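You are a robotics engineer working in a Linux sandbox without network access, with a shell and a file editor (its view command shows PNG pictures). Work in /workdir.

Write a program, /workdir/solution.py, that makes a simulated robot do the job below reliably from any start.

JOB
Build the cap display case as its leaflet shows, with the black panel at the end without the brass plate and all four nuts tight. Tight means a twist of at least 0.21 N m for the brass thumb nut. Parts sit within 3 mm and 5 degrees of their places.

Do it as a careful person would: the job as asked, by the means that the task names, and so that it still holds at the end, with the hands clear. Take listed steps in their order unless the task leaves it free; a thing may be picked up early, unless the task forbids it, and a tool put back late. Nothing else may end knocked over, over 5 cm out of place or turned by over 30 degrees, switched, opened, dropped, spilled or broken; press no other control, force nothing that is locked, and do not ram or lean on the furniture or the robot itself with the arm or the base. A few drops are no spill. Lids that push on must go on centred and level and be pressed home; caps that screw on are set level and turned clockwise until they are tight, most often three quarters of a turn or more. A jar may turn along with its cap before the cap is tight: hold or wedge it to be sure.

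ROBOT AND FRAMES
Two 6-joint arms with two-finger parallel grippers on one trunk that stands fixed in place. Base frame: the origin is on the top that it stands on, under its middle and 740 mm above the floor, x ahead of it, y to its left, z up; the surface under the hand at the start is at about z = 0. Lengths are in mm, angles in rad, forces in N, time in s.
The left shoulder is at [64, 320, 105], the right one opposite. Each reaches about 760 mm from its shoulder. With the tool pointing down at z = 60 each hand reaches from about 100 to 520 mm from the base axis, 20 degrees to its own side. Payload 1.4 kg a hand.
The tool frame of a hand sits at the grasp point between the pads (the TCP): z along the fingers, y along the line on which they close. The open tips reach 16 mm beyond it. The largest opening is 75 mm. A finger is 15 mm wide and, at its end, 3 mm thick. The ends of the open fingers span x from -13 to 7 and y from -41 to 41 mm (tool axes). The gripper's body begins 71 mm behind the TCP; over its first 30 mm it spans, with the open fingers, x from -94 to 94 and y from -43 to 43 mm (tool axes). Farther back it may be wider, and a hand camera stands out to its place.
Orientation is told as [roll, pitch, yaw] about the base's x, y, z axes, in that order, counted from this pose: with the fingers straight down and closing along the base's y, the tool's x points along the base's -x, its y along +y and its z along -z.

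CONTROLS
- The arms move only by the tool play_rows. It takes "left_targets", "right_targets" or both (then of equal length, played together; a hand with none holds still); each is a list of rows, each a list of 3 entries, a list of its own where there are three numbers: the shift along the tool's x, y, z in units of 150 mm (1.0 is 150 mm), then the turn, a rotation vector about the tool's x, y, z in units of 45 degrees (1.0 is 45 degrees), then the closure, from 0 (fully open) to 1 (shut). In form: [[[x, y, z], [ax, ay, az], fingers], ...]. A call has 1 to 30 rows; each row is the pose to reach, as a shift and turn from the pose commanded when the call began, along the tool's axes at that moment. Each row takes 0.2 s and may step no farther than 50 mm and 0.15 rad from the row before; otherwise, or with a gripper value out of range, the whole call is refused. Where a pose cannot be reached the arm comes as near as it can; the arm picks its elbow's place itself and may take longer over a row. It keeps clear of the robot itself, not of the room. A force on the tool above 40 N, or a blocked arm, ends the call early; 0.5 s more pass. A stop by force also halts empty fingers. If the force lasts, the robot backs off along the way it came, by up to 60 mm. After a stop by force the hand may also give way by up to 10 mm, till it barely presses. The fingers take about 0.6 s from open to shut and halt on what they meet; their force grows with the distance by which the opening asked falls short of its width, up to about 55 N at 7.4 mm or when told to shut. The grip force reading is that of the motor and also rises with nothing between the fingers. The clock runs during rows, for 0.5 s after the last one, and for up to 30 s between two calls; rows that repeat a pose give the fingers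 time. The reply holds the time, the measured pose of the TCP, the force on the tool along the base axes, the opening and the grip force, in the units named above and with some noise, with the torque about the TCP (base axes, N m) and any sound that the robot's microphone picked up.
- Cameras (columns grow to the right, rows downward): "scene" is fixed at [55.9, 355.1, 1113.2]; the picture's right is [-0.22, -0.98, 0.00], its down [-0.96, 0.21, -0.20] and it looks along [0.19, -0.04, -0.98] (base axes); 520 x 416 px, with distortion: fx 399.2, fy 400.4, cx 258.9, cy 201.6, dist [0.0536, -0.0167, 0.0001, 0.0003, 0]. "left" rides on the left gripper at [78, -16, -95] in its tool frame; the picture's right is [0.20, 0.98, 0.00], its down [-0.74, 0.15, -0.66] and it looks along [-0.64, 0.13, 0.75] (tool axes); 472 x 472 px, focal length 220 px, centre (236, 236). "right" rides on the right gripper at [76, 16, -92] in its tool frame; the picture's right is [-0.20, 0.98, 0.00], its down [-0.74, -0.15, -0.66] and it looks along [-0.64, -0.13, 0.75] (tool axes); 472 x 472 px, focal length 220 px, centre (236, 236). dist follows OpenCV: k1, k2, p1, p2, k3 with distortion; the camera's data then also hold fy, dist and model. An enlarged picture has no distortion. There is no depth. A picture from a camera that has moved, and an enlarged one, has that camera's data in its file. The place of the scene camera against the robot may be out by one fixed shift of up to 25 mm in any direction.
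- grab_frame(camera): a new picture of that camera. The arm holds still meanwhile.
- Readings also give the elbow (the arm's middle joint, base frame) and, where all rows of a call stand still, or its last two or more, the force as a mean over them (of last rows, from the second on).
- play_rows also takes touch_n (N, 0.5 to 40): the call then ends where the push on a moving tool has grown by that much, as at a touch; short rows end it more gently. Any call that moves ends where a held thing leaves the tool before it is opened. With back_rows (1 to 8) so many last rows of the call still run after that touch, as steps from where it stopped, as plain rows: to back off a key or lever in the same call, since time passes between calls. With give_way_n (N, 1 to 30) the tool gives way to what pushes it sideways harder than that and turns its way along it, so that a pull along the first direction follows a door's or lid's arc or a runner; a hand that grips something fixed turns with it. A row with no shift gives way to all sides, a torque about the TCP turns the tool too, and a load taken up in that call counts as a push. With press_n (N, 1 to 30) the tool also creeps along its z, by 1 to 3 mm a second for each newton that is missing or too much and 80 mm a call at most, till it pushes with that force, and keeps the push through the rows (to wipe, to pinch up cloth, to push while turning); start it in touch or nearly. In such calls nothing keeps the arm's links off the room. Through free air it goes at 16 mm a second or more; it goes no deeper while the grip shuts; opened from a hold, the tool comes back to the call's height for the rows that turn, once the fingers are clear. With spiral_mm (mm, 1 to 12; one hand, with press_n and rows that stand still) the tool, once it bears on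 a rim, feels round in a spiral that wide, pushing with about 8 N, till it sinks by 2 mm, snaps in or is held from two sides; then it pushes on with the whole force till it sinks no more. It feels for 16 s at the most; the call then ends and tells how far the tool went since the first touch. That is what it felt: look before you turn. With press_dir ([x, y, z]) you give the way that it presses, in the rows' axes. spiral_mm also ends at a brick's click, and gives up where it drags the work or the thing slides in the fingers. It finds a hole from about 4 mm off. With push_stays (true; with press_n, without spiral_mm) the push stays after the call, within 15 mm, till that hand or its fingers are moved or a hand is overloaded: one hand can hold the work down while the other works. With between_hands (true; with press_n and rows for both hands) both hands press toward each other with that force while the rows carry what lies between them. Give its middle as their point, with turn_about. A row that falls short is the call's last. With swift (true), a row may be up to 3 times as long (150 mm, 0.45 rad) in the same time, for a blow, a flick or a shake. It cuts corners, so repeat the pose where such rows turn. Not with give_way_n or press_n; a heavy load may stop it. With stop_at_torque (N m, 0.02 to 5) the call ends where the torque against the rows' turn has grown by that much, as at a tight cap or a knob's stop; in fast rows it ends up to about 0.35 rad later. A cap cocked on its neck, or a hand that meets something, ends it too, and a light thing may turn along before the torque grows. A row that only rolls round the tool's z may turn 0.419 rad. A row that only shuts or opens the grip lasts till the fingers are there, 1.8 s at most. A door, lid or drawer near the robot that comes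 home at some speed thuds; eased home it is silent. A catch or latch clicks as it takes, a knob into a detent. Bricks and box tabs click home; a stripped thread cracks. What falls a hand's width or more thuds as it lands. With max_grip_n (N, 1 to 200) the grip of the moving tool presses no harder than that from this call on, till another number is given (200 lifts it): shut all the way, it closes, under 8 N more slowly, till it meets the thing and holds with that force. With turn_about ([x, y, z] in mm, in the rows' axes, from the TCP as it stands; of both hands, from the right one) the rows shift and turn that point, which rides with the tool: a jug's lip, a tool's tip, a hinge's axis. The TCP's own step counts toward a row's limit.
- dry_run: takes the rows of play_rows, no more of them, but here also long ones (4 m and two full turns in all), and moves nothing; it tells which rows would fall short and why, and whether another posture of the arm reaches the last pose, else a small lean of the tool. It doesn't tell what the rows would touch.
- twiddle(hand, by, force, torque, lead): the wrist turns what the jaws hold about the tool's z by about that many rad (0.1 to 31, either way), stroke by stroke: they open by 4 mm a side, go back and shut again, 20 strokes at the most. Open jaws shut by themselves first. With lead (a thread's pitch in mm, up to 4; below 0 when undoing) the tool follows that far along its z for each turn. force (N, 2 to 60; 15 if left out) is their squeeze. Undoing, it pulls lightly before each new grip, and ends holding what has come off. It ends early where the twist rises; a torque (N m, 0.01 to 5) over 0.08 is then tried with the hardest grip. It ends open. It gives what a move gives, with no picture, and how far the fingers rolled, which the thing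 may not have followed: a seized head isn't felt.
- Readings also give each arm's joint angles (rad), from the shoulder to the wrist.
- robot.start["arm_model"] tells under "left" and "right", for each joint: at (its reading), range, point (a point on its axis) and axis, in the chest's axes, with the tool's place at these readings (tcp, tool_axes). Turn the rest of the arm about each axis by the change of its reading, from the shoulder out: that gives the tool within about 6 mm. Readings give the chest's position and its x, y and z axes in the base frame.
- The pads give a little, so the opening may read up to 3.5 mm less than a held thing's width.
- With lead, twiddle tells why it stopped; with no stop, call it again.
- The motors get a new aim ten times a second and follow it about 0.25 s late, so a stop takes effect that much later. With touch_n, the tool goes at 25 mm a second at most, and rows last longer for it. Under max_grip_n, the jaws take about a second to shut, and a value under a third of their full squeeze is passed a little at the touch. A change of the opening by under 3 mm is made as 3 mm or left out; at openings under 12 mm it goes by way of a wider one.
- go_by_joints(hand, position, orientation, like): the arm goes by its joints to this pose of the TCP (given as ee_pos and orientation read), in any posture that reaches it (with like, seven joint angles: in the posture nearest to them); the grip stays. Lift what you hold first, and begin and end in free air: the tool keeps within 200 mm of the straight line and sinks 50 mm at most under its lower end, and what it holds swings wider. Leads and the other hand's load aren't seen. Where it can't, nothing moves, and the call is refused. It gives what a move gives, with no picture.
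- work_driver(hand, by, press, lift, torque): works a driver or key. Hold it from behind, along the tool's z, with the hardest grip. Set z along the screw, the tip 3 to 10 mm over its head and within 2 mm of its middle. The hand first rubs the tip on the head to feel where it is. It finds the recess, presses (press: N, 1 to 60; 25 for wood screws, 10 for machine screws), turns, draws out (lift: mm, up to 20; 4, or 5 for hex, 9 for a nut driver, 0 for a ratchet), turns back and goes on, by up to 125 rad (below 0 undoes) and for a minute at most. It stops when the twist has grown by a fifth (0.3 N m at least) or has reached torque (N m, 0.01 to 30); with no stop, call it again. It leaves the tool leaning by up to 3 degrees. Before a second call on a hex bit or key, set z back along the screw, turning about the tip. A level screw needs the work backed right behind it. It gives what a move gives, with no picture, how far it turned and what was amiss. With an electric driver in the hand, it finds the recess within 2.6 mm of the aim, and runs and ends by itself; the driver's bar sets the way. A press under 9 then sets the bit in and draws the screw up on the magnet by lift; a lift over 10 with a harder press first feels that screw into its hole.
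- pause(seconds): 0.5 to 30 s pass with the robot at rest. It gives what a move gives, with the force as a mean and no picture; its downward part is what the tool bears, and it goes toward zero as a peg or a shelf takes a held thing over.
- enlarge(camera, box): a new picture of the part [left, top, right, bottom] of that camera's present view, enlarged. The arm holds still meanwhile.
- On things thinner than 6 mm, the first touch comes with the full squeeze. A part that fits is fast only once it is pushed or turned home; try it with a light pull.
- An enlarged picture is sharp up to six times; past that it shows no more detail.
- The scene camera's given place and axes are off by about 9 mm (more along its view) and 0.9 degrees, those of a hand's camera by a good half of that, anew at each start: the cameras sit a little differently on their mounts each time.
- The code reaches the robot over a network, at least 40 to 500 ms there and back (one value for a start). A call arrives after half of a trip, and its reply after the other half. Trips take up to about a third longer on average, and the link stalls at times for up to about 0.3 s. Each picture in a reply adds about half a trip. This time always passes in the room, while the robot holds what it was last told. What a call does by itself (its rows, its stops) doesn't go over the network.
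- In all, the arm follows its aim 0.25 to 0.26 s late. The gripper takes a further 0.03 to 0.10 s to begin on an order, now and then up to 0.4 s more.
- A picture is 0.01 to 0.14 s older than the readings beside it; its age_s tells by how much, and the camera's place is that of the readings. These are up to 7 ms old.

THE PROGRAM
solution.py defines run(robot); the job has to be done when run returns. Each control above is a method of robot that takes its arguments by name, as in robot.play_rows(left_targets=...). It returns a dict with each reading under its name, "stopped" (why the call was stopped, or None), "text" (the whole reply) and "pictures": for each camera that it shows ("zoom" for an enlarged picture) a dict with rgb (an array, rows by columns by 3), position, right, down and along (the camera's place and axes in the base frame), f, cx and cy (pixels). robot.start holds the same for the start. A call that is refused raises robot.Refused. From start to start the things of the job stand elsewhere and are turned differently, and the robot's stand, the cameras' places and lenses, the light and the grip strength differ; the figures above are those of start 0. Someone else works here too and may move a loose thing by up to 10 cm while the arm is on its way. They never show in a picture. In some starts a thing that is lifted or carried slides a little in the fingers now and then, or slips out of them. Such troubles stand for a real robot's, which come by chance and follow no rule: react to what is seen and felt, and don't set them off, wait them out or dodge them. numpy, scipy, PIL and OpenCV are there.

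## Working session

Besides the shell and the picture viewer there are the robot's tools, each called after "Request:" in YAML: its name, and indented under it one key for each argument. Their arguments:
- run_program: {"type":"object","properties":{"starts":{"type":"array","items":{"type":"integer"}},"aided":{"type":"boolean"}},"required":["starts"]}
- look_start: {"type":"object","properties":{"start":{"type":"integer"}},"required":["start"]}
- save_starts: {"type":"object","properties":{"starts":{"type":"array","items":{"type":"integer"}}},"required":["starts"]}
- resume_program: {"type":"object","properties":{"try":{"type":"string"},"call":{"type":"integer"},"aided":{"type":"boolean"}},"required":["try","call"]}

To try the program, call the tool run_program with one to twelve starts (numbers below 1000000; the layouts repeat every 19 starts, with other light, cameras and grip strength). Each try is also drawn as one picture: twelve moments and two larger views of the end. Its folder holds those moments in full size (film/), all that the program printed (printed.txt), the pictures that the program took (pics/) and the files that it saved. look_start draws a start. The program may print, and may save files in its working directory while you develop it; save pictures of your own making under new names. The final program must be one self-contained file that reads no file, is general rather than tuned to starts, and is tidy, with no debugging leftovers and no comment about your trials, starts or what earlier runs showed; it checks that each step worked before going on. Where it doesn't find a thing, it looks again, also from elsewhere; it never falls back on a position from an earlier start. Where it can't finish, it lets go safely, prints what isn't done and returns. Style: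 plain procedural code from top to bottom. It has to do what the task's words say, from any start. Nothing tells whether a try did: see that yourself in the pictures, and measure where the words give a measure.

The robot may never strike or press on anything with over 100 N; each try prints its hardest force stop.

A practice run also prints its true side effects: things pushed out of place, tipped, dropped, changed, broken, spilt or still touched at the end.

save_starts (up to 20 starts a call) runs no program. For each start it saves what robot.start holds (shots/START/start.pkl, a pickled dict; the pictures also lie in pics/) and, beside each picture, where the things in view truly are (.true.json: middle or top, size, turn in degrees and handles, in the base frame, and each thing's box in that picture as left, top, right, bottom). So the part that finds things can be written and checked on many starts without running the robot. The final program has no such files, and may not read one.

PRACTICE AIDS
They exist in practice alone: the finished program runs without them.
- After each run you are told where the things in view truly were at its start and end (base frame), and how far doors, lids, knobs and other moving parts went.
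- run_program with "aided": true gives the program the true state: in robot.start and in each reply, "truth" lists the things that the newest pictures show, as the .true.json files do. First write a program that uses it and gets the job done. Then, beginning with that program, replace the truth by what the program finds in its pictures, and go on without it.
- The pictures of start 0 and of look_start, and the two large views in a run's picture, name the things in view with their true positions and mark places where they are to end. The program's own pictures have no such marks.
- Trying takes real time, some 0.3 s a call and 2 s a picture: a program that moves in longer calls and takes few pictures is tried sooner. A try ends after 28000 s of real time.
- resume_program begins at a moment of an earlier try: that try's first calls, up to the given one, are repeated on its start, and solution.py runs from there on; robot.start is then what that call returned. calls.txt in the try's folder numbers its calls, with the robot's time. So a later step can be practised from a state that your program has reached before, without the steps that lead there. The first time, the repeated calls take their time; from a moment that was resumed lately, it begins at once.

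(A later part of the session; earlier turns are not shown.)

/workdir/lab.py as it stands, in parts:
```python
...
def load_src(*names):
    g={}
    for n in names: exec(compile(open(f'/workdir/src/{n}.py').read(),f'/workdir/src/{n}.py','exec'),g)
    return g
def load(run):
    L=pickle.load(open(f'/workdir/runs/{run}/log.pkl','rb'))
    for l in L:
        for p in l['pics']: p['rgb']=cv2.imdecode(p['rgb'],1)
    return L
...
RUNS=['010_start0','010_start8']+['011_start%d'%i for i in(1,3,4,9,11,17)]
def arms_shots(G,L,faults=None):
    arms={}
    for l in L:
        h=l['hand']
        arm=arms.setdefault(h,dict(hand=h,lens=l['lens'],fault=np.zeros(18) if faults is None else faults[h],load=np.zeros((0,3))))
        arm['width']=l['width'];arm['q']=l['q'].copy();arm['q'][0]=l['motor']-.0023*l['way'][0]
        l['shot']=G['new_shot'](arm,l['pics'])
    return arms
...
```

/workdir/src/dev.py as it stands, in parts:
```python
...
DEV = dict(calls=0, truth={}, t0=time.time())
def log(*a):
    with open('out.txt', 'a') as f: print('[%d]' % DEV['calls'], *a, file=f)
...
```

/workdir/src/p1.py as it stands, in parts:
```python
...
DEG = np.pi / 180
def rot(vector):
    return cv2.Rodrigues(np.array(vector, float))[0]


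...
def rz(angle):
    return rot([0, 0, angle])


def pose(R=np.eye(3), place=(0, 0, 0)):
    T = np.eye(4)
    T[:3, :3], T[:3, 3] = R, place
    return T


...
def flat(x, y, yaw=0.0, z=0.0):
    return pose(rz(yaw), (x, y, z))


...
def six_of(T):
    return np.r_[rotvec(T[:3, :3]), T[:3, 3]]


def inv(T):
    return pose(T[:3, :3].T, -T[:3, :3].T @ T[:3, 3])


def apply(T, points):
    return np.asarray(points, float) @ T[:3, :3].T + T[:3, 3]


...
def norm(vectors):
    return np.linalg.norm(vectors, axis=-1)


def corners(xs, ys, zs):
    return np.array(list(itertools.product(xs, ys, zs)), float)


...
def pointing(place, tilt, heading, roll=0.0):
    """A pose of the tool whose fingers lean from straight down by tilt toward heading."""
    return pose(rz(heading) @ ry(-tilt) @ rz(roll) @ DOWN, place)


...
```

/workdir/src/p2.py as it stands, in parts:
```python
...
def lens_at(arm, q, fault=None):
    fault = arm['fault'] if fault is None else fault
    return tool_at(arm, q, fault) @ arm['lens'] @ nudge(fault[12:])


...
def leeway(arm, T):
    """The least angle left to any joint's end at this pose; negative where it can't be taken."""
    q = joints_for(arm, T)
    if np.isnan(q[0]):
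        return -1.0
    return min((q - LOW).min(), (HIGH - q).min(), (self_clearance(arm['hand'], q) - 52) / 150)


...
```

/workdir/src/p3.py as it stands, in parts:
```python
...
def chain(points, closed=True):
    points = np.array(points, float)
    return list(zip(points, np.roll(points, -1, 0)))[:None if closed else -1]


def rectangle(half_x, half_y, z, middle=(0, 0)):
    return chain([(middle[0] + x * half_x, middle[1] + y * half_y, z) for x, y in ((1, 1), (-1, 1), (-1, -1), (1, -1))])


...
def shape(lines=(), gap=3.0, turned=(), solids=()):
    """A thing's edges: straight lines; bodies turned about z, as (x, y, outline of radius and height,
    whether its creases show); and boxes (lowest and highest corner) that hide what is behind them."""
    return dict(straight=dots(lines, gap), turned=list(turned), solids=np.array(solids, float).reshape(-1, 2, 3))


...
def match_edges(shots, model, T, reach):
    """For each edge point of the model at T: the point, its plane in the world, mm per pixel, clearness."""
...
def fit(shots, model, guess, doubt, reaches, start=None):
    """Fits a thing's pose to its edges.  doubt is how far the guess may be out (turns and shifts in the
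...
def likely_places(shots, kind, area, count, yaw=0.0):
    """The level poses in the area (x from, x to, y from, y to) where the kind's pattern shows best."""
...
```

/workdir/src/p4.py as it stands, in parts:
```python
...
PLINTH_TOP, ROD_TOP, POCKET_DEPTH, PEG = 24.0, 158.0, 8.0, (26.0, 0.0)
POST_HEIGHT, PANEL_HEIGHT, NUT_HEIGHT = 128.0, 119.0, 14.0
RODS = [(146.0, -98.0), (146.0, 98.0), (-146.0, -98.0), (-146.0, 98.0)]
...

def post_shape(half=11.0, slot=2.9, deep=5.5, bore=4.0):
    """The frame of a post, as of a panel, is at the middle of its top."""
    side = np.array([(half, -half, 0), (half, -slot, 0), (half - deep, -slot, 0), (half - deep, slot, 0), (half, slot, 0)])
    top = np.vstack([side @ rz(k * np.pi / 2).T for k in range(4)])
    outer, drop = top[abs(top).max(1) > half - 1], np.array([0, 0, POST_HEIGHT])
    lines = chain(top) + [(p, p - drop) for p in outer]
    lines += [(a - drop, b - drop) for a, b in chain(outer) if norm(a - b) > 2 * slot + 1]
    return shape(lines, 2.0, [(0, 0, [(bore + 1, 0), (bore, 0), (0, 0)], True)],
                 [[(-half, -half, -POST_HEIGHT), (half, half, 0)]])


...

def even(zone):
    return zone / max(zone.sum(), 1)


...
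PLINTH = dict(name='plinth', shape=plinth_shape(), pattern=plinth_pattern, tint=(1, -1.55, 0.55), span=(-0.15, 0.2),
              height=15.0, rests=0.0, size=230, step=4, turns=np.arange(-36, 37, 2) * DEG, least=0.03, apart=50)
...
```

View /workdir/tmp/a.png

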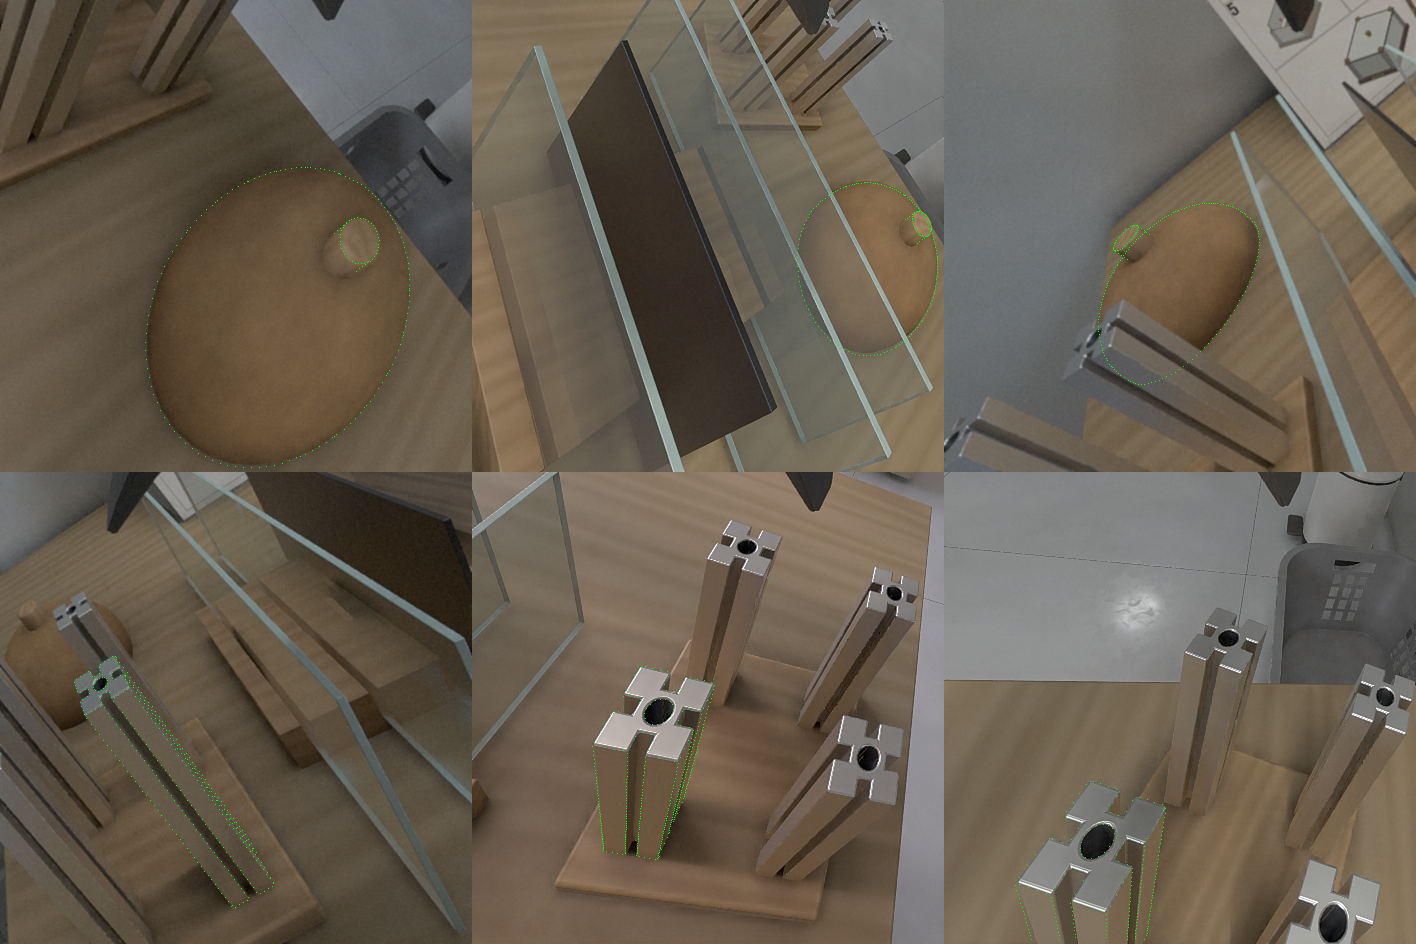

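```bash
cd /workdir; python3 - <<'E'
s=open('src/p4.py').read()
i=s.index("def post_shape");j=s.index("def even(")
s=s[:i]+'''def post_shape():
    """The frame of a post, as of a panel, is at the middle of its top."""
    side = np.array([(11, -11, 0), (11, -2.3, 0), (6, -2.3, 0), (6, 2.3, 0), (11, 2.3, 0)])
    top = np.vstack([side @ rz(k * np.pi / 2).T for k in range(4)])
    outer, drop = top[abs(top).max(1) > 10], np.array([0, 0, POST_HEIGHT])
    lines = chain(top) + [(p, p - drop) for p in outer]
    lines += [(a - drop, b - drop) for a, b in chain(outer) if norm(a - b) > 6]
    return shape(lines, 2.0, [(0, 0, [(4.5, 0), (3.5, 0), (0, 0)], True)], [[(-11, -11, -POST_HEIGHT), (11, 11, 0)]])


def panel_shape(length):
    lines = rectangle(length / 2, 1.55, 0) + rectangle(length / 2, 1.55, -PANEL_HEIGHT)
    lines += [(p, p - [0, 0, PANEL_HEIGHT]) for p in corners((-length / 2, length / 2), (-1.55, 1.55), (0,))]
    return shape(lines, 3.0, solids=[[(-length / 2, -1.55, -PANEL_HEIGHT), (length / 2, 1.55, 0)]])


def block_shape():
    dome = [(0, 0), (66.2, 0)] + [(66.2 * np.cos(a), 8 + 56.4 * np.sin(a)) for a in np.linspace(0, 1.35, 14)]
    return shape(turned=[(0, 0, dome, False), (0, 0, [(10.1, 66), (10.1, 81.6), (0, 81.6)], True)])


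def lid_shape():
    lines = rectangle(161.8, 114, LID_THICK) + rectangle(161.8, 114, 0.2) + rectangle(152.3, 104.5, LID_THICK)
    knob = (0, 0, [(0, 19), (13.3, 19), (13.3, 27.5), (0, 27.5)], False)
    return shape(lines, 4.0, [knob], [[(-161.8, -114, -3), (161.8, 114, LID_THICK)]])


def nut_shape():
    return shape(turned=[(0, 0, [(0, 0.3), (13.6, 0.3), (13.6, NUT_HEIGHT), (3, NUT_HEIGHT), (0, NUT_HEIGHT)], True)])


'''+s[j:]
s=s.replace("POST_HEIGHT, PANEL_HEIGHT, NUT_HEIGHT = 128.0, 119.0, 14.0","POST_HEIGHT, PANEL_HEIGHT, LID_THICK, NUT_HEIGHT = 128.0, 119.0, 3.2, 14.0")
open('src/p4.py','w').write(s)
E
cat > tmp/v.py <<'E'
import sys;sys.path.insert(0,'.')
from lab import *
G=load_src('p1','p2','dev','p3','p4','p5');globals().update(G)
m=PLINTH['shape'];tot=np.zeros(4);pegs=[]
for run in RUNS:
    F,case=pickle.load(open(f'runs/{run}/cal.pkl','rb'))
    L=load(run);arms=arms_shots(G,L)
    for h in arms:
        ok=[]
        for l in [l for l in L if l['hand']==h and l['tag']=='cal']:
            s=l['shot'];true=inv(lens_at(arms[h],s['q'],F[h]))@case;view=dict(s,eye=np.eye(4),pictures=s['pictures'][:1])
            P=likely_places([s],PLINTH,(case[0,3]-70,case[0,3]+70,case[1,3]-70,case[1,3]+70),1)
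            if not P: ok.append([0]*4);continue
            g=inv(s['eye'])@P[0];d=[.1]*3+[30]*3
            good=lambda T:norm(six_of(inv(true)@T)[3:])<3 and norm(six_of(inv(true)@T)[:3])<.012
            fin=lambda T:fit([dict(s,eye=np.eye(4))],m,T,d,(4,2,1.2))[0]
            R1=[fit([view],m,g,d,(16,11,7,4),g@pose(rot([a,b,0]))) for a in(0,-.05,.05) for b in(0,-.05,.05)]
            R2=[fit([view],m,g,d,(12,7,4),g@pose(rot([a,b,0]),(0,0,z))) for a in(-.04,.04) for b in(-.04,.04) for z in(-10,10)]
            ok.append([good(fin(R1[0][0]))]+[good(fin(max(R,key=lambda r:r[1])[0])) for R in(R1,R2,R1+R2)])
        print(run,h,np.sum(ok,0),end=';')
E
timeout 560 python3 tmp/v.py
```

```text
010_start0 left [ 8  7 11 10];010_start0 right [2 5 0 5];010_start8 left [3 4 0 4];010_start8 right [1 1 5 5];011_start1 left [ 8 10  9 10];011_start1 right [12 15 12 16];011_start3 left [ 3  8 15 15];011_start3 right [5 5 6 7];011_start4 left [ 4 10 11 14];011_start4 right [ 7 10  8 10];011_start9 left [4 5 5 6];011_start9 right [0 1 1 1];011_start11 left [ 7 10  9 11];011_start11 right [6 7 6 8];011_start17 left [ 8 11 11 12];011_start17 right [0 0 1 1];
```

```bash
cd /workdir; cat > src/p5.py <<'E'
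# ---------------------------------------------------------------- calibrating

def sighting(shot, guess, reach):
    """The plinth's pose in the camera's frame from one shot: its inverse, the matrix that weighs a miss
    against it, and the share of edge points that agree."""
    view = dict(shot, eye=np.eye(4), pictures=shot['pictures'][:1 if reach > 5 else None])
    T, agree, information = fit([view], PLINTH['shape'], guess, [0.1] * 3 + [30] * 3, (reach, reach * 0.6))
    lever = np.block([[np.eye(3), np.zeros((3, 3))], [np.cross(np.eye(3), inv(T)[:3, 3]), np.eye(3)]])
    wobble = lever @ np.diag([1e-6] * 3 + [0.16] * 3) @ lever.T * (reach / 2) ** 2
    return inv(T), np.linalg.inv(np.linalg.cholesky(np.linalg.inv(information + 1e-6 * np.eye(6)) + wobble)), agree


def calibrate(arm, shots, case, first):
    """Finds the errors of the arm's stand, joints and camera mount from pictures of the plinth.
    The first arm fixes the frame and gives the plinth's pose in it; the second is tied to that pose.
    Gives None where the pictures don't agree with each other."""
    values = np.zeros(21)
    values[:18] = arm['fault']
    doubt = np.r_[0.02, 0.02, 1e-5 if first else 0.1, [1e-3 if first else 40] * 2, 8, 1e-5, [0.04] * 5,
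                  [0.01] * 3, 5, 5, 9, [100, 100, 0.2] if first else [1e-3, 1e-3, 1e-5]]

    def plinth_seen(x, shot):
        return inv(lens_at(arm, shot['q'], x[:18])) @ case @ flat(*x[18:])

    def misses(x):
        return np.concatenate([root @ six_of(back @ plinth_seen(x, shot))
                               for shot, (back, root, _) in zip(shots, sightings)] + [x / doubt])

    for reach in (30, 24, 18, 14, 10, 7, 5, 3.5, 2, 2):
        sightings = [sighting(shot, plinth_seen(values, shot), reach) for shot in shots]
        values = least_squares(misses, values, loss='cauchy', f_scale=2.0, x_scale=doubt, max_nfev=3).x
    DEV['cal'] = (np.median([s[2] for s in sightings]), np.median(abs(misses(values)[:-21])))
    if np.median([s[2] for s in sightings]) < 0.66 or np.median(abs(misses(values)[:-21])) > 0.9:
        return None
    arm['fault'] = values[:18]
    return case @ flat(*values[18:])


E
cat > tmp/cal2.py <<'E'
import sys;sys.path.insert(0,'.')
from lab import *
G=load_src('p1','p2','dev','p3','p4','p5');globals().update(G)
rng=np.random.default_rng(int(sys.argv[1]))
for run in RUNS[int(sys.argv[1])::2]:
    F,case=pickle.load(open(f'runs/{run}/cal.pkl','rb'))
    L=load(run);arms=arms_shots(G,L)
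    for h in arms:
        S=[l['shot'] for l in L if l['hand']==h and l['tag']=='cal'];o=[]
        for k in range(3):
            t0=time.time();arms[h]['fault']=np.zeros(18)
            if k: arms[h]['fault'][7:12]=F[h][7:12]+rng.choice([-1,1],5)*[.01,.01,.06,.035,.035]
            SS=[dict(s,eye=lens_at(arms[h],s['q'])) for s in S]
            P=likely_places(SS,PLINTH,(250,420,100,380),1)[0]
            if h=='right': arms[h]['fault'][:6]=six_of(case@inv(P));P=case
            c=calibrate(arms[h],S,P,h=='left');o.append('%.2f %.2f %s'%(*DEV['cal'],'ok %.1f'%max(norm((inv(lens_at(arms[h],s['q']))@c-inv(lens_at(arms[h],s['q'],F[h]))@case)[:3,3]) for s in S) if c is not None else 'FAIL'))
        print(run,h,o,'%.1fs'%(time.time()-t0))
E
export OMP_NUM_THREADS=1; python3 tmp/cal2.py 0 > tmp/o0 2>&1 & python3 tmp/cal2.py 1; wait; cat tmp/o0
```

```text
010_start8 left ['0.89 0.41 ok 0.0', '0.89 0.38 ok 0.4', '0.89 0.41 ok 0.0'] 3.9s
010_start8 right ['0.86 0.33 ok 0.0', '0.37 1.24 FAIL', '0.86 0.33 ok 0.0'] 4.4s
011_start3 left ['0.85 0.43 ok 0.0', '0.85 0.43 ok 0.2', '0.85 0.43 ok 0.0'] 3.9s
011_start3 right ['0.87 0.51 ok 0.2', '0.52 1.70 FAIL', '0.87 0.52 ok 0.2'] 5.2s
011_start9 left ['0.84 0.87 ok 1.6', '0.85 0.47 ok 0.0', '0.61 1.26 FAIL'] 4.1s
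011_start9 right ['0.88 1.08 FAIL', '0.90 0.42 ok 0.0', '0.90 0.41 ok 0.0'] 4.3s
011_start17 left ['0.92 0.42 ok 0.1', '0.92 0.42 ok 0.1', '0.37 1.07 FAIL'] 4.0s
011_start17 right ['0.77 0.45 ok 0.0', '0.77 0.45 ok 0.0', '0.77 0.45 ok 0.0'] 4.5s
010_start0 left ['0.86 0.34 ok 0.0', '0.86 0.34 ok 0.0', '0.86 0.34 ok 0.0'] 4.0s
010_start0 right ['0.87 0.84 ok 2.2', '0.56 1.37 FAIL', '0.56 1.37 FAIL'] 4.8s
011_start1 left ['0.90 0.58 ok 0.1', '0.39 1.13 FAIL', '0.90 0.58 ok 0.1'] 4.0s
011_start1 right ['0.82 0.46 ok 0.1', '0.82 0.46 ok 0.1', '0.82 0.46 ok 0.1'] 4.6s
011_start4 left ['0.53 1.12 FAIL', '0.32 1.36 FAIL', '0.91 0.48 ok 0.4'] 4.3s
011_start4 right ['0.90 0.40 ok 0.3', '0.90 0.40 ok 0.3', '0.89 1.17 FAIL'] 3.9s
011_start11 left ['0.89 0.36 ok 0.0', '0.47 1.23 FAIL', '0.89 0.36 ok 0.0'] 4.3s
011_start11 right ['0.89 0.30 ok 0.0', '0.89 0.30 ok 0.0', '0.89 0.30 ok 0.0'] 4.4s
```

```bash
cd /workdir; cat > src/p5.py <<'E'
# ---------------------------------------------------------------- calibrating

def plinth_outline(shot, guess):
    """A picture that shows nothing but the plinth's red-brown, and the edges that bound it."""
    picture, eye = shot['pictures'][0], inv(guess)[:3, 3]
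    redness = np.log(cv2.GaussianBlur(picture['rgb'].astype(np.float32), (0, 0), 1.6) + 4) @ np.float32(PLINTH['tint'])
    level = np.percentile(redness[~shot['hidden']], 93)
    grey = 20 + 2500 * np.clip(redness - level + 0.11, 0, 0.04)
    lines = [(a, b) if np.cross(b - a, eye - a)[2] > 0 else (a * [1, 1, 0.1], b * [1, 1, 0.1])
             for a, b in rectangle(164, 116, PLINTH_TOP)]
    return [dict(picture, rgb=np.dstack([grey] * 3))], shape(lines, 5.0)


def sighting(shot, guess, reach):
    """The plinth's pose in the camera's frame from one shot: its inverse, the matrix that weighs a miss
    against it, and the share of edge points that agree."""
    pictures, model = plinth_outline(shot, guess) if reach > 8 else (shot['pictures'], PLINTH['shape'])
    view = dict(shot, eye=np.eye(4), pictures=pictures)
    T, agree, information = fit([view], model, guess, [0.1] * 3 + [30] * 3, (reach, reach * 0.6))
    lever = np.block([[np.eye(3), np.zeros((3, 3))], [np.cross(np.eye(3), inv(T)[:3, 3]), np.eye(3)]])
    wobble = lever @ np.diag([1e-6] * 3 + [0.16] * 3) @ lever.T * (reach / 2) ** 2
    return inv(T), np.linalg.inv(np.linalg.cholesky(np.linalg.inv(information + 1e-6 * np.eye(6)) + wobble)), agree


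def calibrate(arm, shots, case, first):
    """Finds the errors of the arm's stand, joints and camera mount from pictures of the plinth.
    The first arm fixes the frame and gives the plinth's pose in it; the second is tied to that pose.
    Gives None where the pictures don't agree with each other."""
    values = np.r_[arm['fault'], 0, 0, 0]
    doubt = np.r_[0.02, 0.02, 1e-5 if first else 0.1, [1e-3 if first else 40] * 2, 8, 1e-5, [0.04] * 5,
                  [0.01] * 3, 5, 5, 9, [100, 100, 0.2] if first else [1e-3, 1e-3, 1e-5]]

    def plinth_seen(x, shot):
        return inv(lens_at(arm, shot['q'], x[:18])) @ case @ flat(*x[18:])

    def misses(x):
        return np.concatenate([root @ six_of(back @ plinth_seen(x, shot)) for shot, (back, root, _) in zip(shots, sightings)])

    for reach in (45, 30, 20, 14, 9, 7, 5, 3.5, 2, 2):
        sightings = [sighting(shot, plinth_seen(values, shot), reach) for shot in shots]
        miss = misses(values)
        slopes = np.array([misses(values + 1e-3 * change) - miss for change in np.diag(doubt)]).T / 1e-3
        weight, step = np.ones(len(miss)), None
        for _ in range(8):
            step = -np.linalg.solve(slopes.T * weight @ slopes + np.eye(21), slopes.T @ (weight * miss) + values / doubt)
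            weight = 1 / (1 + ((miss + slopes @ step) / 2) ** 2)
        values = values + step * doubt
    DEV['cal'] = (np.median([s[2] for s in sightings]), np.median(abs(misses(values))))
    if np.median([agree for _, _, agree in sightings]) < 0.66 or np.median(abs(misses(values))) > 0.8:
        return None
    arm['fault'] = values[:18]
    return case @ flat(*values[18:])


E
sed -i "s|use = in_sight(shot, seen, picture) \& (reach / grain < 22)|use = in_sight(shot, seen, picture) \& (reach / grain < 45)|" src/p3.py
export OMP_NUM_THREADS=1; python3 tmp/cal2.py 0 > tmp/o0 2>&1 & python3 tmp/cal2.py 1; wait; cat tmp/o0
```

```text
010_start8 left ['0.89 0.41 ok 0.0', '0.89 0.42 ok 0.0', '0.89 0.41 ok 0.0'] 3.4s
010_start8 right ['0.86 0.33 ok 0.0', '0.86 0.33 ok 0.0', '0.86 0.33 ok 0.0'] 3.3s
011_start3 left ['0.85 0.43 ok 0.0', '0.85 0.43 ok 0.0', '0.85 0.43 ok 0.0'] 3.0s
011_start3 right ['0.87 0.51 ok 0.0', '0.87 0.51 ok 0.0', '0.87 0.51 ok 0.0'] 3.3s
011_start9 left ['0.85 0.47 ok 0.0', '0.85 0.47 ok 0.0', '0.85 0.47 ok 0.0'] 3.1s
011_start9 right ['0.90 0.42 ok 0.0', '0.90 0.43 ok 0.0', '0.90 0.43 ok 0.0'] 3.4s
011_start17 left ['0.92 0.42 ok 0.1', '0.92 0.42 ok 0.1', '0.92 0.42 ok 0.1'] 2.9s
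011_start17 right ['0.77 0.44 ok 0.0', '0.77 0.44 ok 0.0', '0.77 0.44 ok 0.0'] 2.9s
010_start0 left ['0.86 0.34 ok 0.0', '0.86 0.34 ok 0.0', '0.86 0.34 ok 0.0'] 3.2s
010_start0 right ['0.87 0.44 ok 0.2', '0.87 0.44 ok 0.2', '0.87 0.44 ok 0.2'] 3.6s
011_start1 left ['0.90 0.58 ok 0.1', '0.90 0.58 ok 0.1', '0.90 0.58 ok 0.1'] 3.0s
011_start1 right ['0.82 0.46 ok 0.1', '0.82 0.46 ok 0.1', '0.82 0.46 ok 0.1'] 3.3s
011_start4 left ['0.91 0.50 ok 0.0', '0.91 0.50 ok 0.0', '0.91 0.50 ok 0.0'] 2.8s
011_start4 right ['0.90 0.40 ok 0.3', '0.90 0.40 ok 0.3', '0.90 0.40 ok 0.3'] 3.2s
011_start11 left ['0.89 0.36 ok 0.0', '0.89 0.36 ok 0.0', '0.89 0.36 ok 0.0'] 3.1s
011_start11 right ['0.89 0.29 ok 0.0', '0.89 0.29 ok 0.0', '0.89 0.29 ok 0.0'] 3.4s
```

```bash
cd /workdir; cat > tmp/v.py <<'E'
import sys;sys.path.insert(0,'.')
from lab import *
G=load_src('p1','p2','dev','p3','p4','p5');globals().update(G)
data=[]
for run in RUNS[:6]:
    F,case=pickle.load(open(f'runs/{run}/cal.pkl','rb'));L=load(run);arms_shots(G,L,F)
    for l in [l for l in L if l['tag']=='cal' and l['hand']=='left'][::2]:
        data.append(([l['shot']],fit([l['shot']],PLINTH['shape'],case,[.01]*3+[3]*3,(2,1.2))[0]))
def cost(m,reach):
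    c=n=0
    for S,T in data:
        r=match_edges(S,m,T,reach);miss=(apply(T,r[:,:3])*r[:,3:6]).sum(1)-r[:,6];c+=(r[:,8]/(1+(miss/(reach/3))**2)).sum();n+=len(r)
    return c/n
peg=lambda x,y,r,h,r2,t:shape(turned=[(x,y,[(0,24),(r,24),(r,h),(r2,t),(0,t)],True)])
tip=lambda t,r:shape(turned=[(*R,[(2.9,t-1.9),(r,t),(0,t)],True) for R in RODS])
for build,g in((peg,[26,0,5,36,3,42]),(tip,[158,1.8])):
    g=np.array(g,float)
    for reach in (4,3,2,1.2):
        for k in range(len(g)):
            st=reach/6*np.arange(-3,4);c=[cost(build(*(g+np.eye(len(g))[k]*s)),reach) for s in st];g[k]+=st[np.argmax(c)]
    print(g,max(c))
E
python3 tmp/v.py
cat > tmp/reach.py <<'E'
import sys;sys.path.insert(0,'.')
from lab import *
G=load_src('p1','p2');globals().update(G)
arm=dict(hand='left',fault=np.zeros(18))
def mt(x,y,z,hs,need=.05):
    for t in range(0,70):
        if max(leeway(arm,pointing([60+x,300+y,z],t*DEG,h*DEG)) for h in hs)>need: return t
for a,b in((187,230),(180,222),(195,238),(195,222),(180,238)):
    print(a,b,'posts',[mt(a+x,-b+y,275,(0,-90)) for x,y in((146,-98),(146,98),(-146,-98),(-146,98))],'far end',mt(a+146,-b+8,262,(-90,)),'near end',mt(a-146,-b+8,262,(-90,)),'long',mt(a+36,-b-98,262,(0,)),mt(a+36,-b+98,262,(0,)))
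print('nut strokes: heading range off radial by tilt')
for r in(138,330,358,467):
    print(r,[(t,max([h for h in range(0,120,3) if all(leeway(arm,pointing([60+r,300,z],t*DEG,s*h*DEG))>.05 for s in(-1,1) for z in(166,182))],default=None)) for t in(10,15,20,25,30,35)])
E
python3 tmp/reach.py
```

```text
[28.67  0.53  3.17 40.03  1.37 43.  ] 0.2622326024514257
[158.47   2.  ] 0.4511570033536036
187 230 posts [47, 29, None, None] far end 47 near end 25 long 46 27
180 222 posts [46, 29, None, None] far end 46 near end 26 long 45 28
195 238 posts [49, 30, 27, 43] far end 47 near end 25 long 46 27
195 222 posts [47, 29, 48, None] far end 49 near end 26 long 44 27
180 238 posts [47, 29, None, 40] far end 45 near end None long 48 28
nut strokes: heading range off radial by tilt
138 [(10, None), (15, 30), (20, 39), (25, 45), (30, 45), (35, 42)]
330 [(10, 51), (15, 66), (20, 69), (25, 72), (30, 72), (35, 75)]
358 [(10, 27), (15, 57), (20, 66), (25, 69), (30, 72), (35, 72)]
467 [(10, None), (15, None), (20, None), (25, 36), (30, 51), (35, 57)]
```

```bash
cd /workdir; ls; ls src tmp runs; wc -l src/*.py; cat src/p1.py
```

```text
an0.py
an1.py
an2.py
an3.py
kin0.py
lab.py
mont.py
old
pics
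runs
shots
solution.py
src
start0
tmp
runs:
002_start0
003_start0
004_start0
005_start1
005_start17
005_start3
005_start9
006_start1
007_start0
008_start3
009_start3
010_start0
010_start8
011_start1
011_start11
011_start17
011_start3
011_start4
011_start9

src:
dev.py
kin.py
p1.py
p2.py
p3.py
p4.py
p5.py
s1.py

tmp:
a.png
b.png
c.png
cal.py
cal2.py
d_bloc.png
d_lid.png
d_long.png
d_nut.png
d_post.png
det.py
dims.py
keep.pkl
ms.py
ms2.py
ms3.py
o0
o1
o2
reach.py
sight.pkl
sight.py
v.py
   18 src/dev.py
   82 src/kin.py
  156 src/p1.py
  177 src/p2.py
  206 src/p3.py
  113 src/p4.py
   54 src/p5.py
   63 src/s1.py
  869 total
"""Builds the cap display case.  Lengths are in mm, angles in rad, poses are 4 x 4 matrices."""
import itertools

import cv2
import numpy as np
from scipy import ndimage
from scipy.optimize import least_squares
from scipy.spatial.transform import Rotation


class Trouble(Exception):
    """A step did not work."""


# ---------------------------------------------------------------- poses

DEG = np.pi / 180


def rot(vector):
    return cv2.Rodrigues(np.array(vector, float))[0]


def rotvec(R):
    return Rotation.from_matrix(R).as_rotvec()


def rx(angle):
    return rot([angle, 0, 0])


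def ry(angle):
    return rot([0, angle, 0])


def rz(angle):
    return rot([0, 0, angle])


def pose(R=np.eye(3), place=(0, 0, 0)):
    T = np.eye(4)
    T[:3, :3], T[:3, 3] = R, place
    return T


def shift(x, y, z):
    return pose(place=(x, y, z))


def flat(x, y, yaw=0.0, z=0.0):
    return pose(rz(yaw), (x, y, z))


def nudge(six):
    return pose(rot(six[:3]), six[3:6])


def six_of(T):
    return np.r_[rotvec(T[:3, :3]), T[:3, 3]]


def inv(T):
    return pose(T[:3, :3].T, -T[:3, :3].T @ T[:3, 3])


def apply(T, points):
    return np.asarray(points, float) @ T[:3, :3].T + T[:3, 3]


def between(A, B, part):
    turn = rot(part * rotvec(A[:3, :3].T @ B[:3, :3]))
    return pose(A[:3, :3] @ turn, A[:3, 3] + part * (B[:3, 3] - A[:3, 3]))


def yaw_of(T):
    return np.arctan2(T[1, 0] - T[0, 1], T[0, 0] + T[1, 1])


def wrap(angle, period=2 * np.pi):
    return (angle + period / 2) % period - period / 2


def norm(vectors):
    return np.linalg.norm(vectors, axis=-1)


def corners(xs, ys, zs):
    return np.array(list(itertools.product(xs, ys, zs)), float)


# ---------------------------------------------------------------- the arms' geometry

DOWN = np.diag([-1.0, 1.0, -1.0])
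SIDE = {'left': 1.0, 'right': -1.0}
LOW = np.array([-2.58, -1.535, 0.035, -1.535, -1.535, -2.059])
HIGH = np.array([2.58, 2.059, 3.054, 1.535, 1.535, 2.059])
UPPER, FORE, FORE_BEND = 264.0, np.hypot(245.0, 60.0), np.arctan2(60.0, 245.0)
WRIST_TO_TCP = pose(DOWN, (-44, 0, -166.3))


def shoulder(hand):
    return np.array([60.0, 300.0 * SIDE[hand], 105.0])


def forward(hand, q):
    """The tool's pose at the joint angles: base yaw, shoulder, elbow, wrist pitch, wrist yaw, roll."""
    T = pose(rz(q[0]), shoulder(hand)) @ pose(ry(q[1]), (20, 0, 0))
    T = T @ pose(ry(q[2] - np.pi / 2), (0, 0, UPPER)) @ pose(ry(q[3] - np.pi / 2), (245, 0, 60))
    return T @ pose(rx(q[4]) @ rz(q[5]), (0, 0, -74)) @ WRIST_TO_TCP


def inverse(hand, T):
    """The joint angles for a pose of the tool; not numbers where the arm is too short."""
    wrist = apply(T, WRIST_TO_TCP[:3, 3]) - shoulder(hand)
    yaw = np.arctan2(wrist[1], wrist[0])
    R = rz(-yaw) @ T[:3, :3] @ DOWN
    pitch, swing, roll = np.arctan2(R[0, 2], R[2, 2]), -np.arcsin(R[1, 2]), np.arctan2(R[1, 0], R[1, 1])
    out, up = np.hypot(*wrist[:2]) - 20 + 74 * np.sin(pitch), wrist[2] + 74 * np.cos(pitch)
    span = np.hypot(out, up)
    if not UPPER - FORE < span < UPPER + FORE:
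        return np.full(6, np.nan)
    lean = np.arctan2(out, up) - np.arccos((UPPER ** 2 + span ** 2 - FORE ** 2) / (2 * UPPER * span))
    elbow = np.pi - np.arccos((UPPER ** 2 + FORE ** 2 - span ** 2) / (2 * UPPER * FORE)) + FORE_BEND
    return np.array([yaw, lean, elbow, pitch - lean - elbow + np.pi, swing, roll])


def pointing(place, tilt, heading, roll=0.0):
    """A pose of the tool whose fingers lean from straight down by tilt toward heading."""
    return pose(rz(heading) @ ry(-tilt) @ rz(roll) @ DOWN, place)


def hand_parts(hand, width):
    """Two fingers and their carriage as corner points in the tool's frame."""
    parts = []
    for side in (-1, 1):
        inner = side * width / 2
        parts.append(np.vstack([corners((-13, 7), (inner, inner + side * 3.5), (16,)),
                                corners((-90, 8), (inner, inner + side * 12), (-55,)),
                                corners((-62, 6), (inner + side * 23,), (-44, -55))]))
    return parts + [corners((-95, 8), (-50, 50), (-55, -110))]


def camera_box(hand):
    return corners((72, 98), (-6 * SIDE[hand], -29 * SIDE[hand]), (-89, -116))


def self_clearance(hand, q):
    """How far the hand's camera and fingers stay from the arm's own column and upper arm, and the mast."""
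    points = apply(forward(hand, q), np.vstack([camera_box(hand), corners((-13, 7), (-40, 40), (16,))]))
    root = shoulder(hand) + rz(q[0]) @ [20, 0, 0]
    way = rz(q[0]) @ ry(q[1]) @ [0, 0, 1]
    along = np.clip((points - root) @ way, 0, UPPER)
    column = np.hypot(norm(points[:, :2] - shoulder(hand)[:2]), np.maximum(points[:, 2] - 105, 0))
    return min(norm(points - root - along[:, None] * way).min(), column.min(), norm(points[:, :2]).min() - 15)
```

```bash
cd /workdir; cat src/p2.py; cat src/dev.py
```

```text
# ---------------------------------------------------------------- moving

FRICTION = np.array([3.7, 8.0, 7.5, 6.0, 5.5, 5.5]) / 1000
BACKLASH = 0.0023
ABOVE_ALL = 178.0


def read_pose(reply, hand):
    R = Rotation.from_euler('xyz', reply[hand + '_orientation']).as_matrix() @ DOWN
    return pose(R, reply[hand + '_ee_pos'])


def camera_pose(picture):
    axes = np.array([picture['right'], picture['down'], picture['along']]).T
    return pose(Rotation.from_matrix(axes).as_matrix(), picture['position'])


def new_arm(robot, hand):
    """An arm's state.  'fault' holds the errors of its stand (6), joints (6) and camera mount (6)."""
    tool = read_pose(robot.start, hand)
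    q = inverse(hand, tool)
    return dict(robot=robot, hand=hand, lens=inv(tool) @ camera_pose(robot.start['pictures'][hand]),
                fault=np.zeros(18), sent=tool, q=q, aim=q, motor=q[0], way=np.zeros(6), bias=np.zeros(6),
                grip=0.0, width=robot.start[hand + '_gripper_width'], load=np.zeros((0, 3)))


def sag(q):
    """How far the gears yield to the arm's weight, by their spring and their backlash."""
    fore, pitch = q[1] + q[2] - np.pi / 2, q[1] + q[2] + q[3] - np.pi
    wrist, swing = -1.8 * np.sin(pitch), -0.66 * np.sin(q[4]) * np.cos(pitch)
    elbow = wrist + 5.4 * np.cos(fore) + 1.5 * np.sin(fore)
    lean = elbow + 8.9 * np.sin(q[1])
    return np.array([0, 0.62 * lean + 4.6 * (np.tanh((lean + 0.5) / 0.4) - 1), 1.1 * elbow, 3.6 * wrist,
                     8.4 * swing + 1.55 * np.tanh(swing / 0.03), 0]) / 1000


def tool_at(arm, q, fault=None):
    """Where the tool truly is at these joint readings."""
    fault = arm['fault'] if fault is None else fault
    return nudge(fault[:6]) @ forward(arm['hand'], q + fault[6:12] + sag(q))


def lens_at(arm, q, fault=None):
    fault = arm['fault'] if fault is None else fault
    return tool_at(arm, q, fault) @ arm['lens'] @ nudge(fault[12:])


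def joints_for(arm, T):
    q = inverse(arm['hand'], inv(nudge(arm['fault'][:6])) @ T) - arm['fault'][6:12]
    return q - sag(q - sag(q - sag(q)))


def tool_now(arm):
    return tool_at(arm, arm['q'])


def tool_aim(arm):
    return tool_at(arm, arm['aim'])


def leeway(arm, T):
    """The least angle left to any joint's end at this pose; negative where it can't be taken."""
    q = joints_for(arm, T)
    if np.isnan(q[0]):
        return -1.0
    return min((q - LOW).min(), (HIGH - q).min(), (self_clearance(arm['hand'], q) - 52) / 150)


def hand_points(arm):
    return np.vstack(hand_parts(arm['hand'], arm['width']) + [camera_box(arm['hand']), arm['load']])


def take_reading(arm, tool):
    """Keeps the joint angles; the base joint's link follows its motor with backlash."""
    q = inverse(arm['hand'], tool)
    arm['motor'] = q[0]
    q[0] = np.clip(arm['q'][0], q[0] - BACKLASH, q[0] + BACKLASH)
    arm['q'] = q


def take_reply(arm, reply):
    hand = arm['hand']
    take_reading(arm, read_pose(reply, hand))
    arm['width'] = reply[hand + '_gripper_width']
    arm['force'], arm['torque'] = np.array(reply[hand + '_ft_force']), np.array(reply[hand + '_wrist_torque'])


def restart_command(arm):
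    """Sets the commanded pose anew to where the arm is, so that later rows count from a known pose."""
    hand = arm['hand']
    T = forward(hand, np.clip(arm['q'], LOW, HIGH))
    angles = Rotation.from_matrix(T[:3, :3] @ DOWN).as_euler('xyz')
    try:
        take_reply(arm, arm['robot'].go_by_joints(hand=hand, position=T[:3, 3].tolist(), orientation=angles.tolist()))
    except arm['robot'].Refused:
        pass
    arm['sent'], arm['aim'], arm['way'], arm['bias'] = T, arm['q'], np.zeros(6), np.zeros(6)


def play(arm, path, **options):
    """Plays joint angles, a row each, leading every joint by its friction.  Tells whether all rows ran."""
    hand, poses, sent = arm['hand'], [], arm['sent']
    for q in path:
        if np.isnan(q[0]):
            raise Trouble('a pose is out of reach')
        arm['way'] = np.where(abs(q - arm['aim']) > 2e-4, np.sign(q - arm['aim']), arm['way'])
        arm['aim'] = q
        lead = arm['bias'] + arm['way'] * (FRICTION + [BACKLASH, 0, 0, 0, 0, 0])
        goal = forward(hand, np.clip(q + lead, LOW - 0.02, HIGH + 0.02))
        step = six_of(inv(sent) @ goal)
        count = int(max(norm(step[:3]) / 0.145, norm(step[3:]) / 48)) + 1
        poses += [between(sent, goal, (k + 1) / count) for k in range(count)]
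        sent = goal
    for first in range(0, len(poses), 30):
        steps = [six_of(inv(arm['sent']) @ T) for T in poses[first:first + 30]]
        rows = [[(s[3:] / 150).tolist(), (s[:3] / (np.pi / 4)).tolist(), arm['grip']] for s in steps]
        reply = arm['robot'].play_rows(**{hand + '_targets': rows}, **options)
        arm['sent'] = poses[first + len(rows) - 1]
        take_reply(arm, reply)
        if reply['stopped'] or any('out of reach' in key for key in reply):
            restart_command(arm)
            return False
    return True


def eased(count):
    return (1 - np.cos(np.pi * np.arange(1, count + 1) / count)) / 2


def glide(arm, goal, step=15.0, rest=0):
    """Moves the tool along a straight line."""
    start = tool_aim(arm)
    change = six_of(inv(start) @ goal)
    count = int(1.5 * max(norm(change[3:]), 300 * norm(change[:3])) / step) + 1
    path = [joints_for(arm, between(start, goal, part)) for part in eased(count)]
    return play(arm, path + path[-1:] * rest)


def raised(arm, q, floor):
    """The joint angles with the shoulder leant back until the hand and its load are above floor."""
    q, points = q.copy(), hand_points(arm)
    while apply(tool_at(arm, q), points)[:, 2].min() < floor and q[1] > LOW[1]:
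        q[1] -= 0.01
    return q


def drawn_in(arm, q, reach=290.0):
    """Joint angles that hold the tool as q does, but no farther out than reach."""
    T = tool_at(arm, q)
    out = T[:2, 3] - shoulder(arm['hand'])[:2]
    for radius in np.arange(reach, norm(out), 20.0):
        nearer = shift(*(out * (radius / norm(out) - 1)), 0) @ T
        if leeway(arm, nearer) > 0.02:
            return joints_for(arm, nearer)
    return q


def travel(arm, goal, step=40.0, rest=0, floor=ABOVE_ALL):
    """Goes by the joints to the joint angles goal, over everything on the table and drawn in while it swings."""
    stops = [arm['aim'], raised(arm, arm['aim'], floor), raised(arm, goal, floor), goal]
    if abs(goal[0] - arm['aim'][0]) > 0.3:
        stops[2:2] = [drawn_in(arm, stops[1]), drawn_in(arm, stops[2])]
    path = []
    for k, (start, end) in enumerate(zip(stops, stops[1:])):
        if abs(end - start).max() > 1e-6:
            count = int(1.3 * norm((end - start) * [400, 400, 350, 300, 250, 250]) / step) + 1
            leg = [start + part * (end - start) for part in eased(count)]
            path += [raised(arm, q, floor) for q in leg] if 0 < k < len(stops) - 2 else leg
    return play(arm, path + [goal] * rest)


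def set_grip(arm, width, force=200):
    """Opens the fingers to width, or shuts them with force for a width of 0."""
    arm['grip'] = 1.0 if width == 0 else float(np.clip(1 - width / 75.5, 0, 1))
    play(arm, [arm['aim']] * 2, max_grip_n=force)


import pickle, os, time
np.set_printoptions(precision=2, suppress=True, linewidth=200)
DEV = dict(calls=0, truth={}, t0=time.time())
def log(*a):
    with open('out.txt', 'a') as f: print('[%d]' % DEV['calls'], *a, file=f)
class Proxy:
    def __init__(s, r): s.r = r; s.start = r.start; s.Refused = r.Refused
    def __getattr__(s, n):
        f = getattr(s.r, n)
        def g(**k):
            DEV['calls'] += 1
            r = f(**k)
            DEV['last'] = r
            if r.get('stopped'): log('STOPPED', n, r['stopped'])
            for key in r:
                if 'out of reach' in key or 'sound' in key or 'heard' in key: log('NOTE', key, r[key])
            return r
        return g
```

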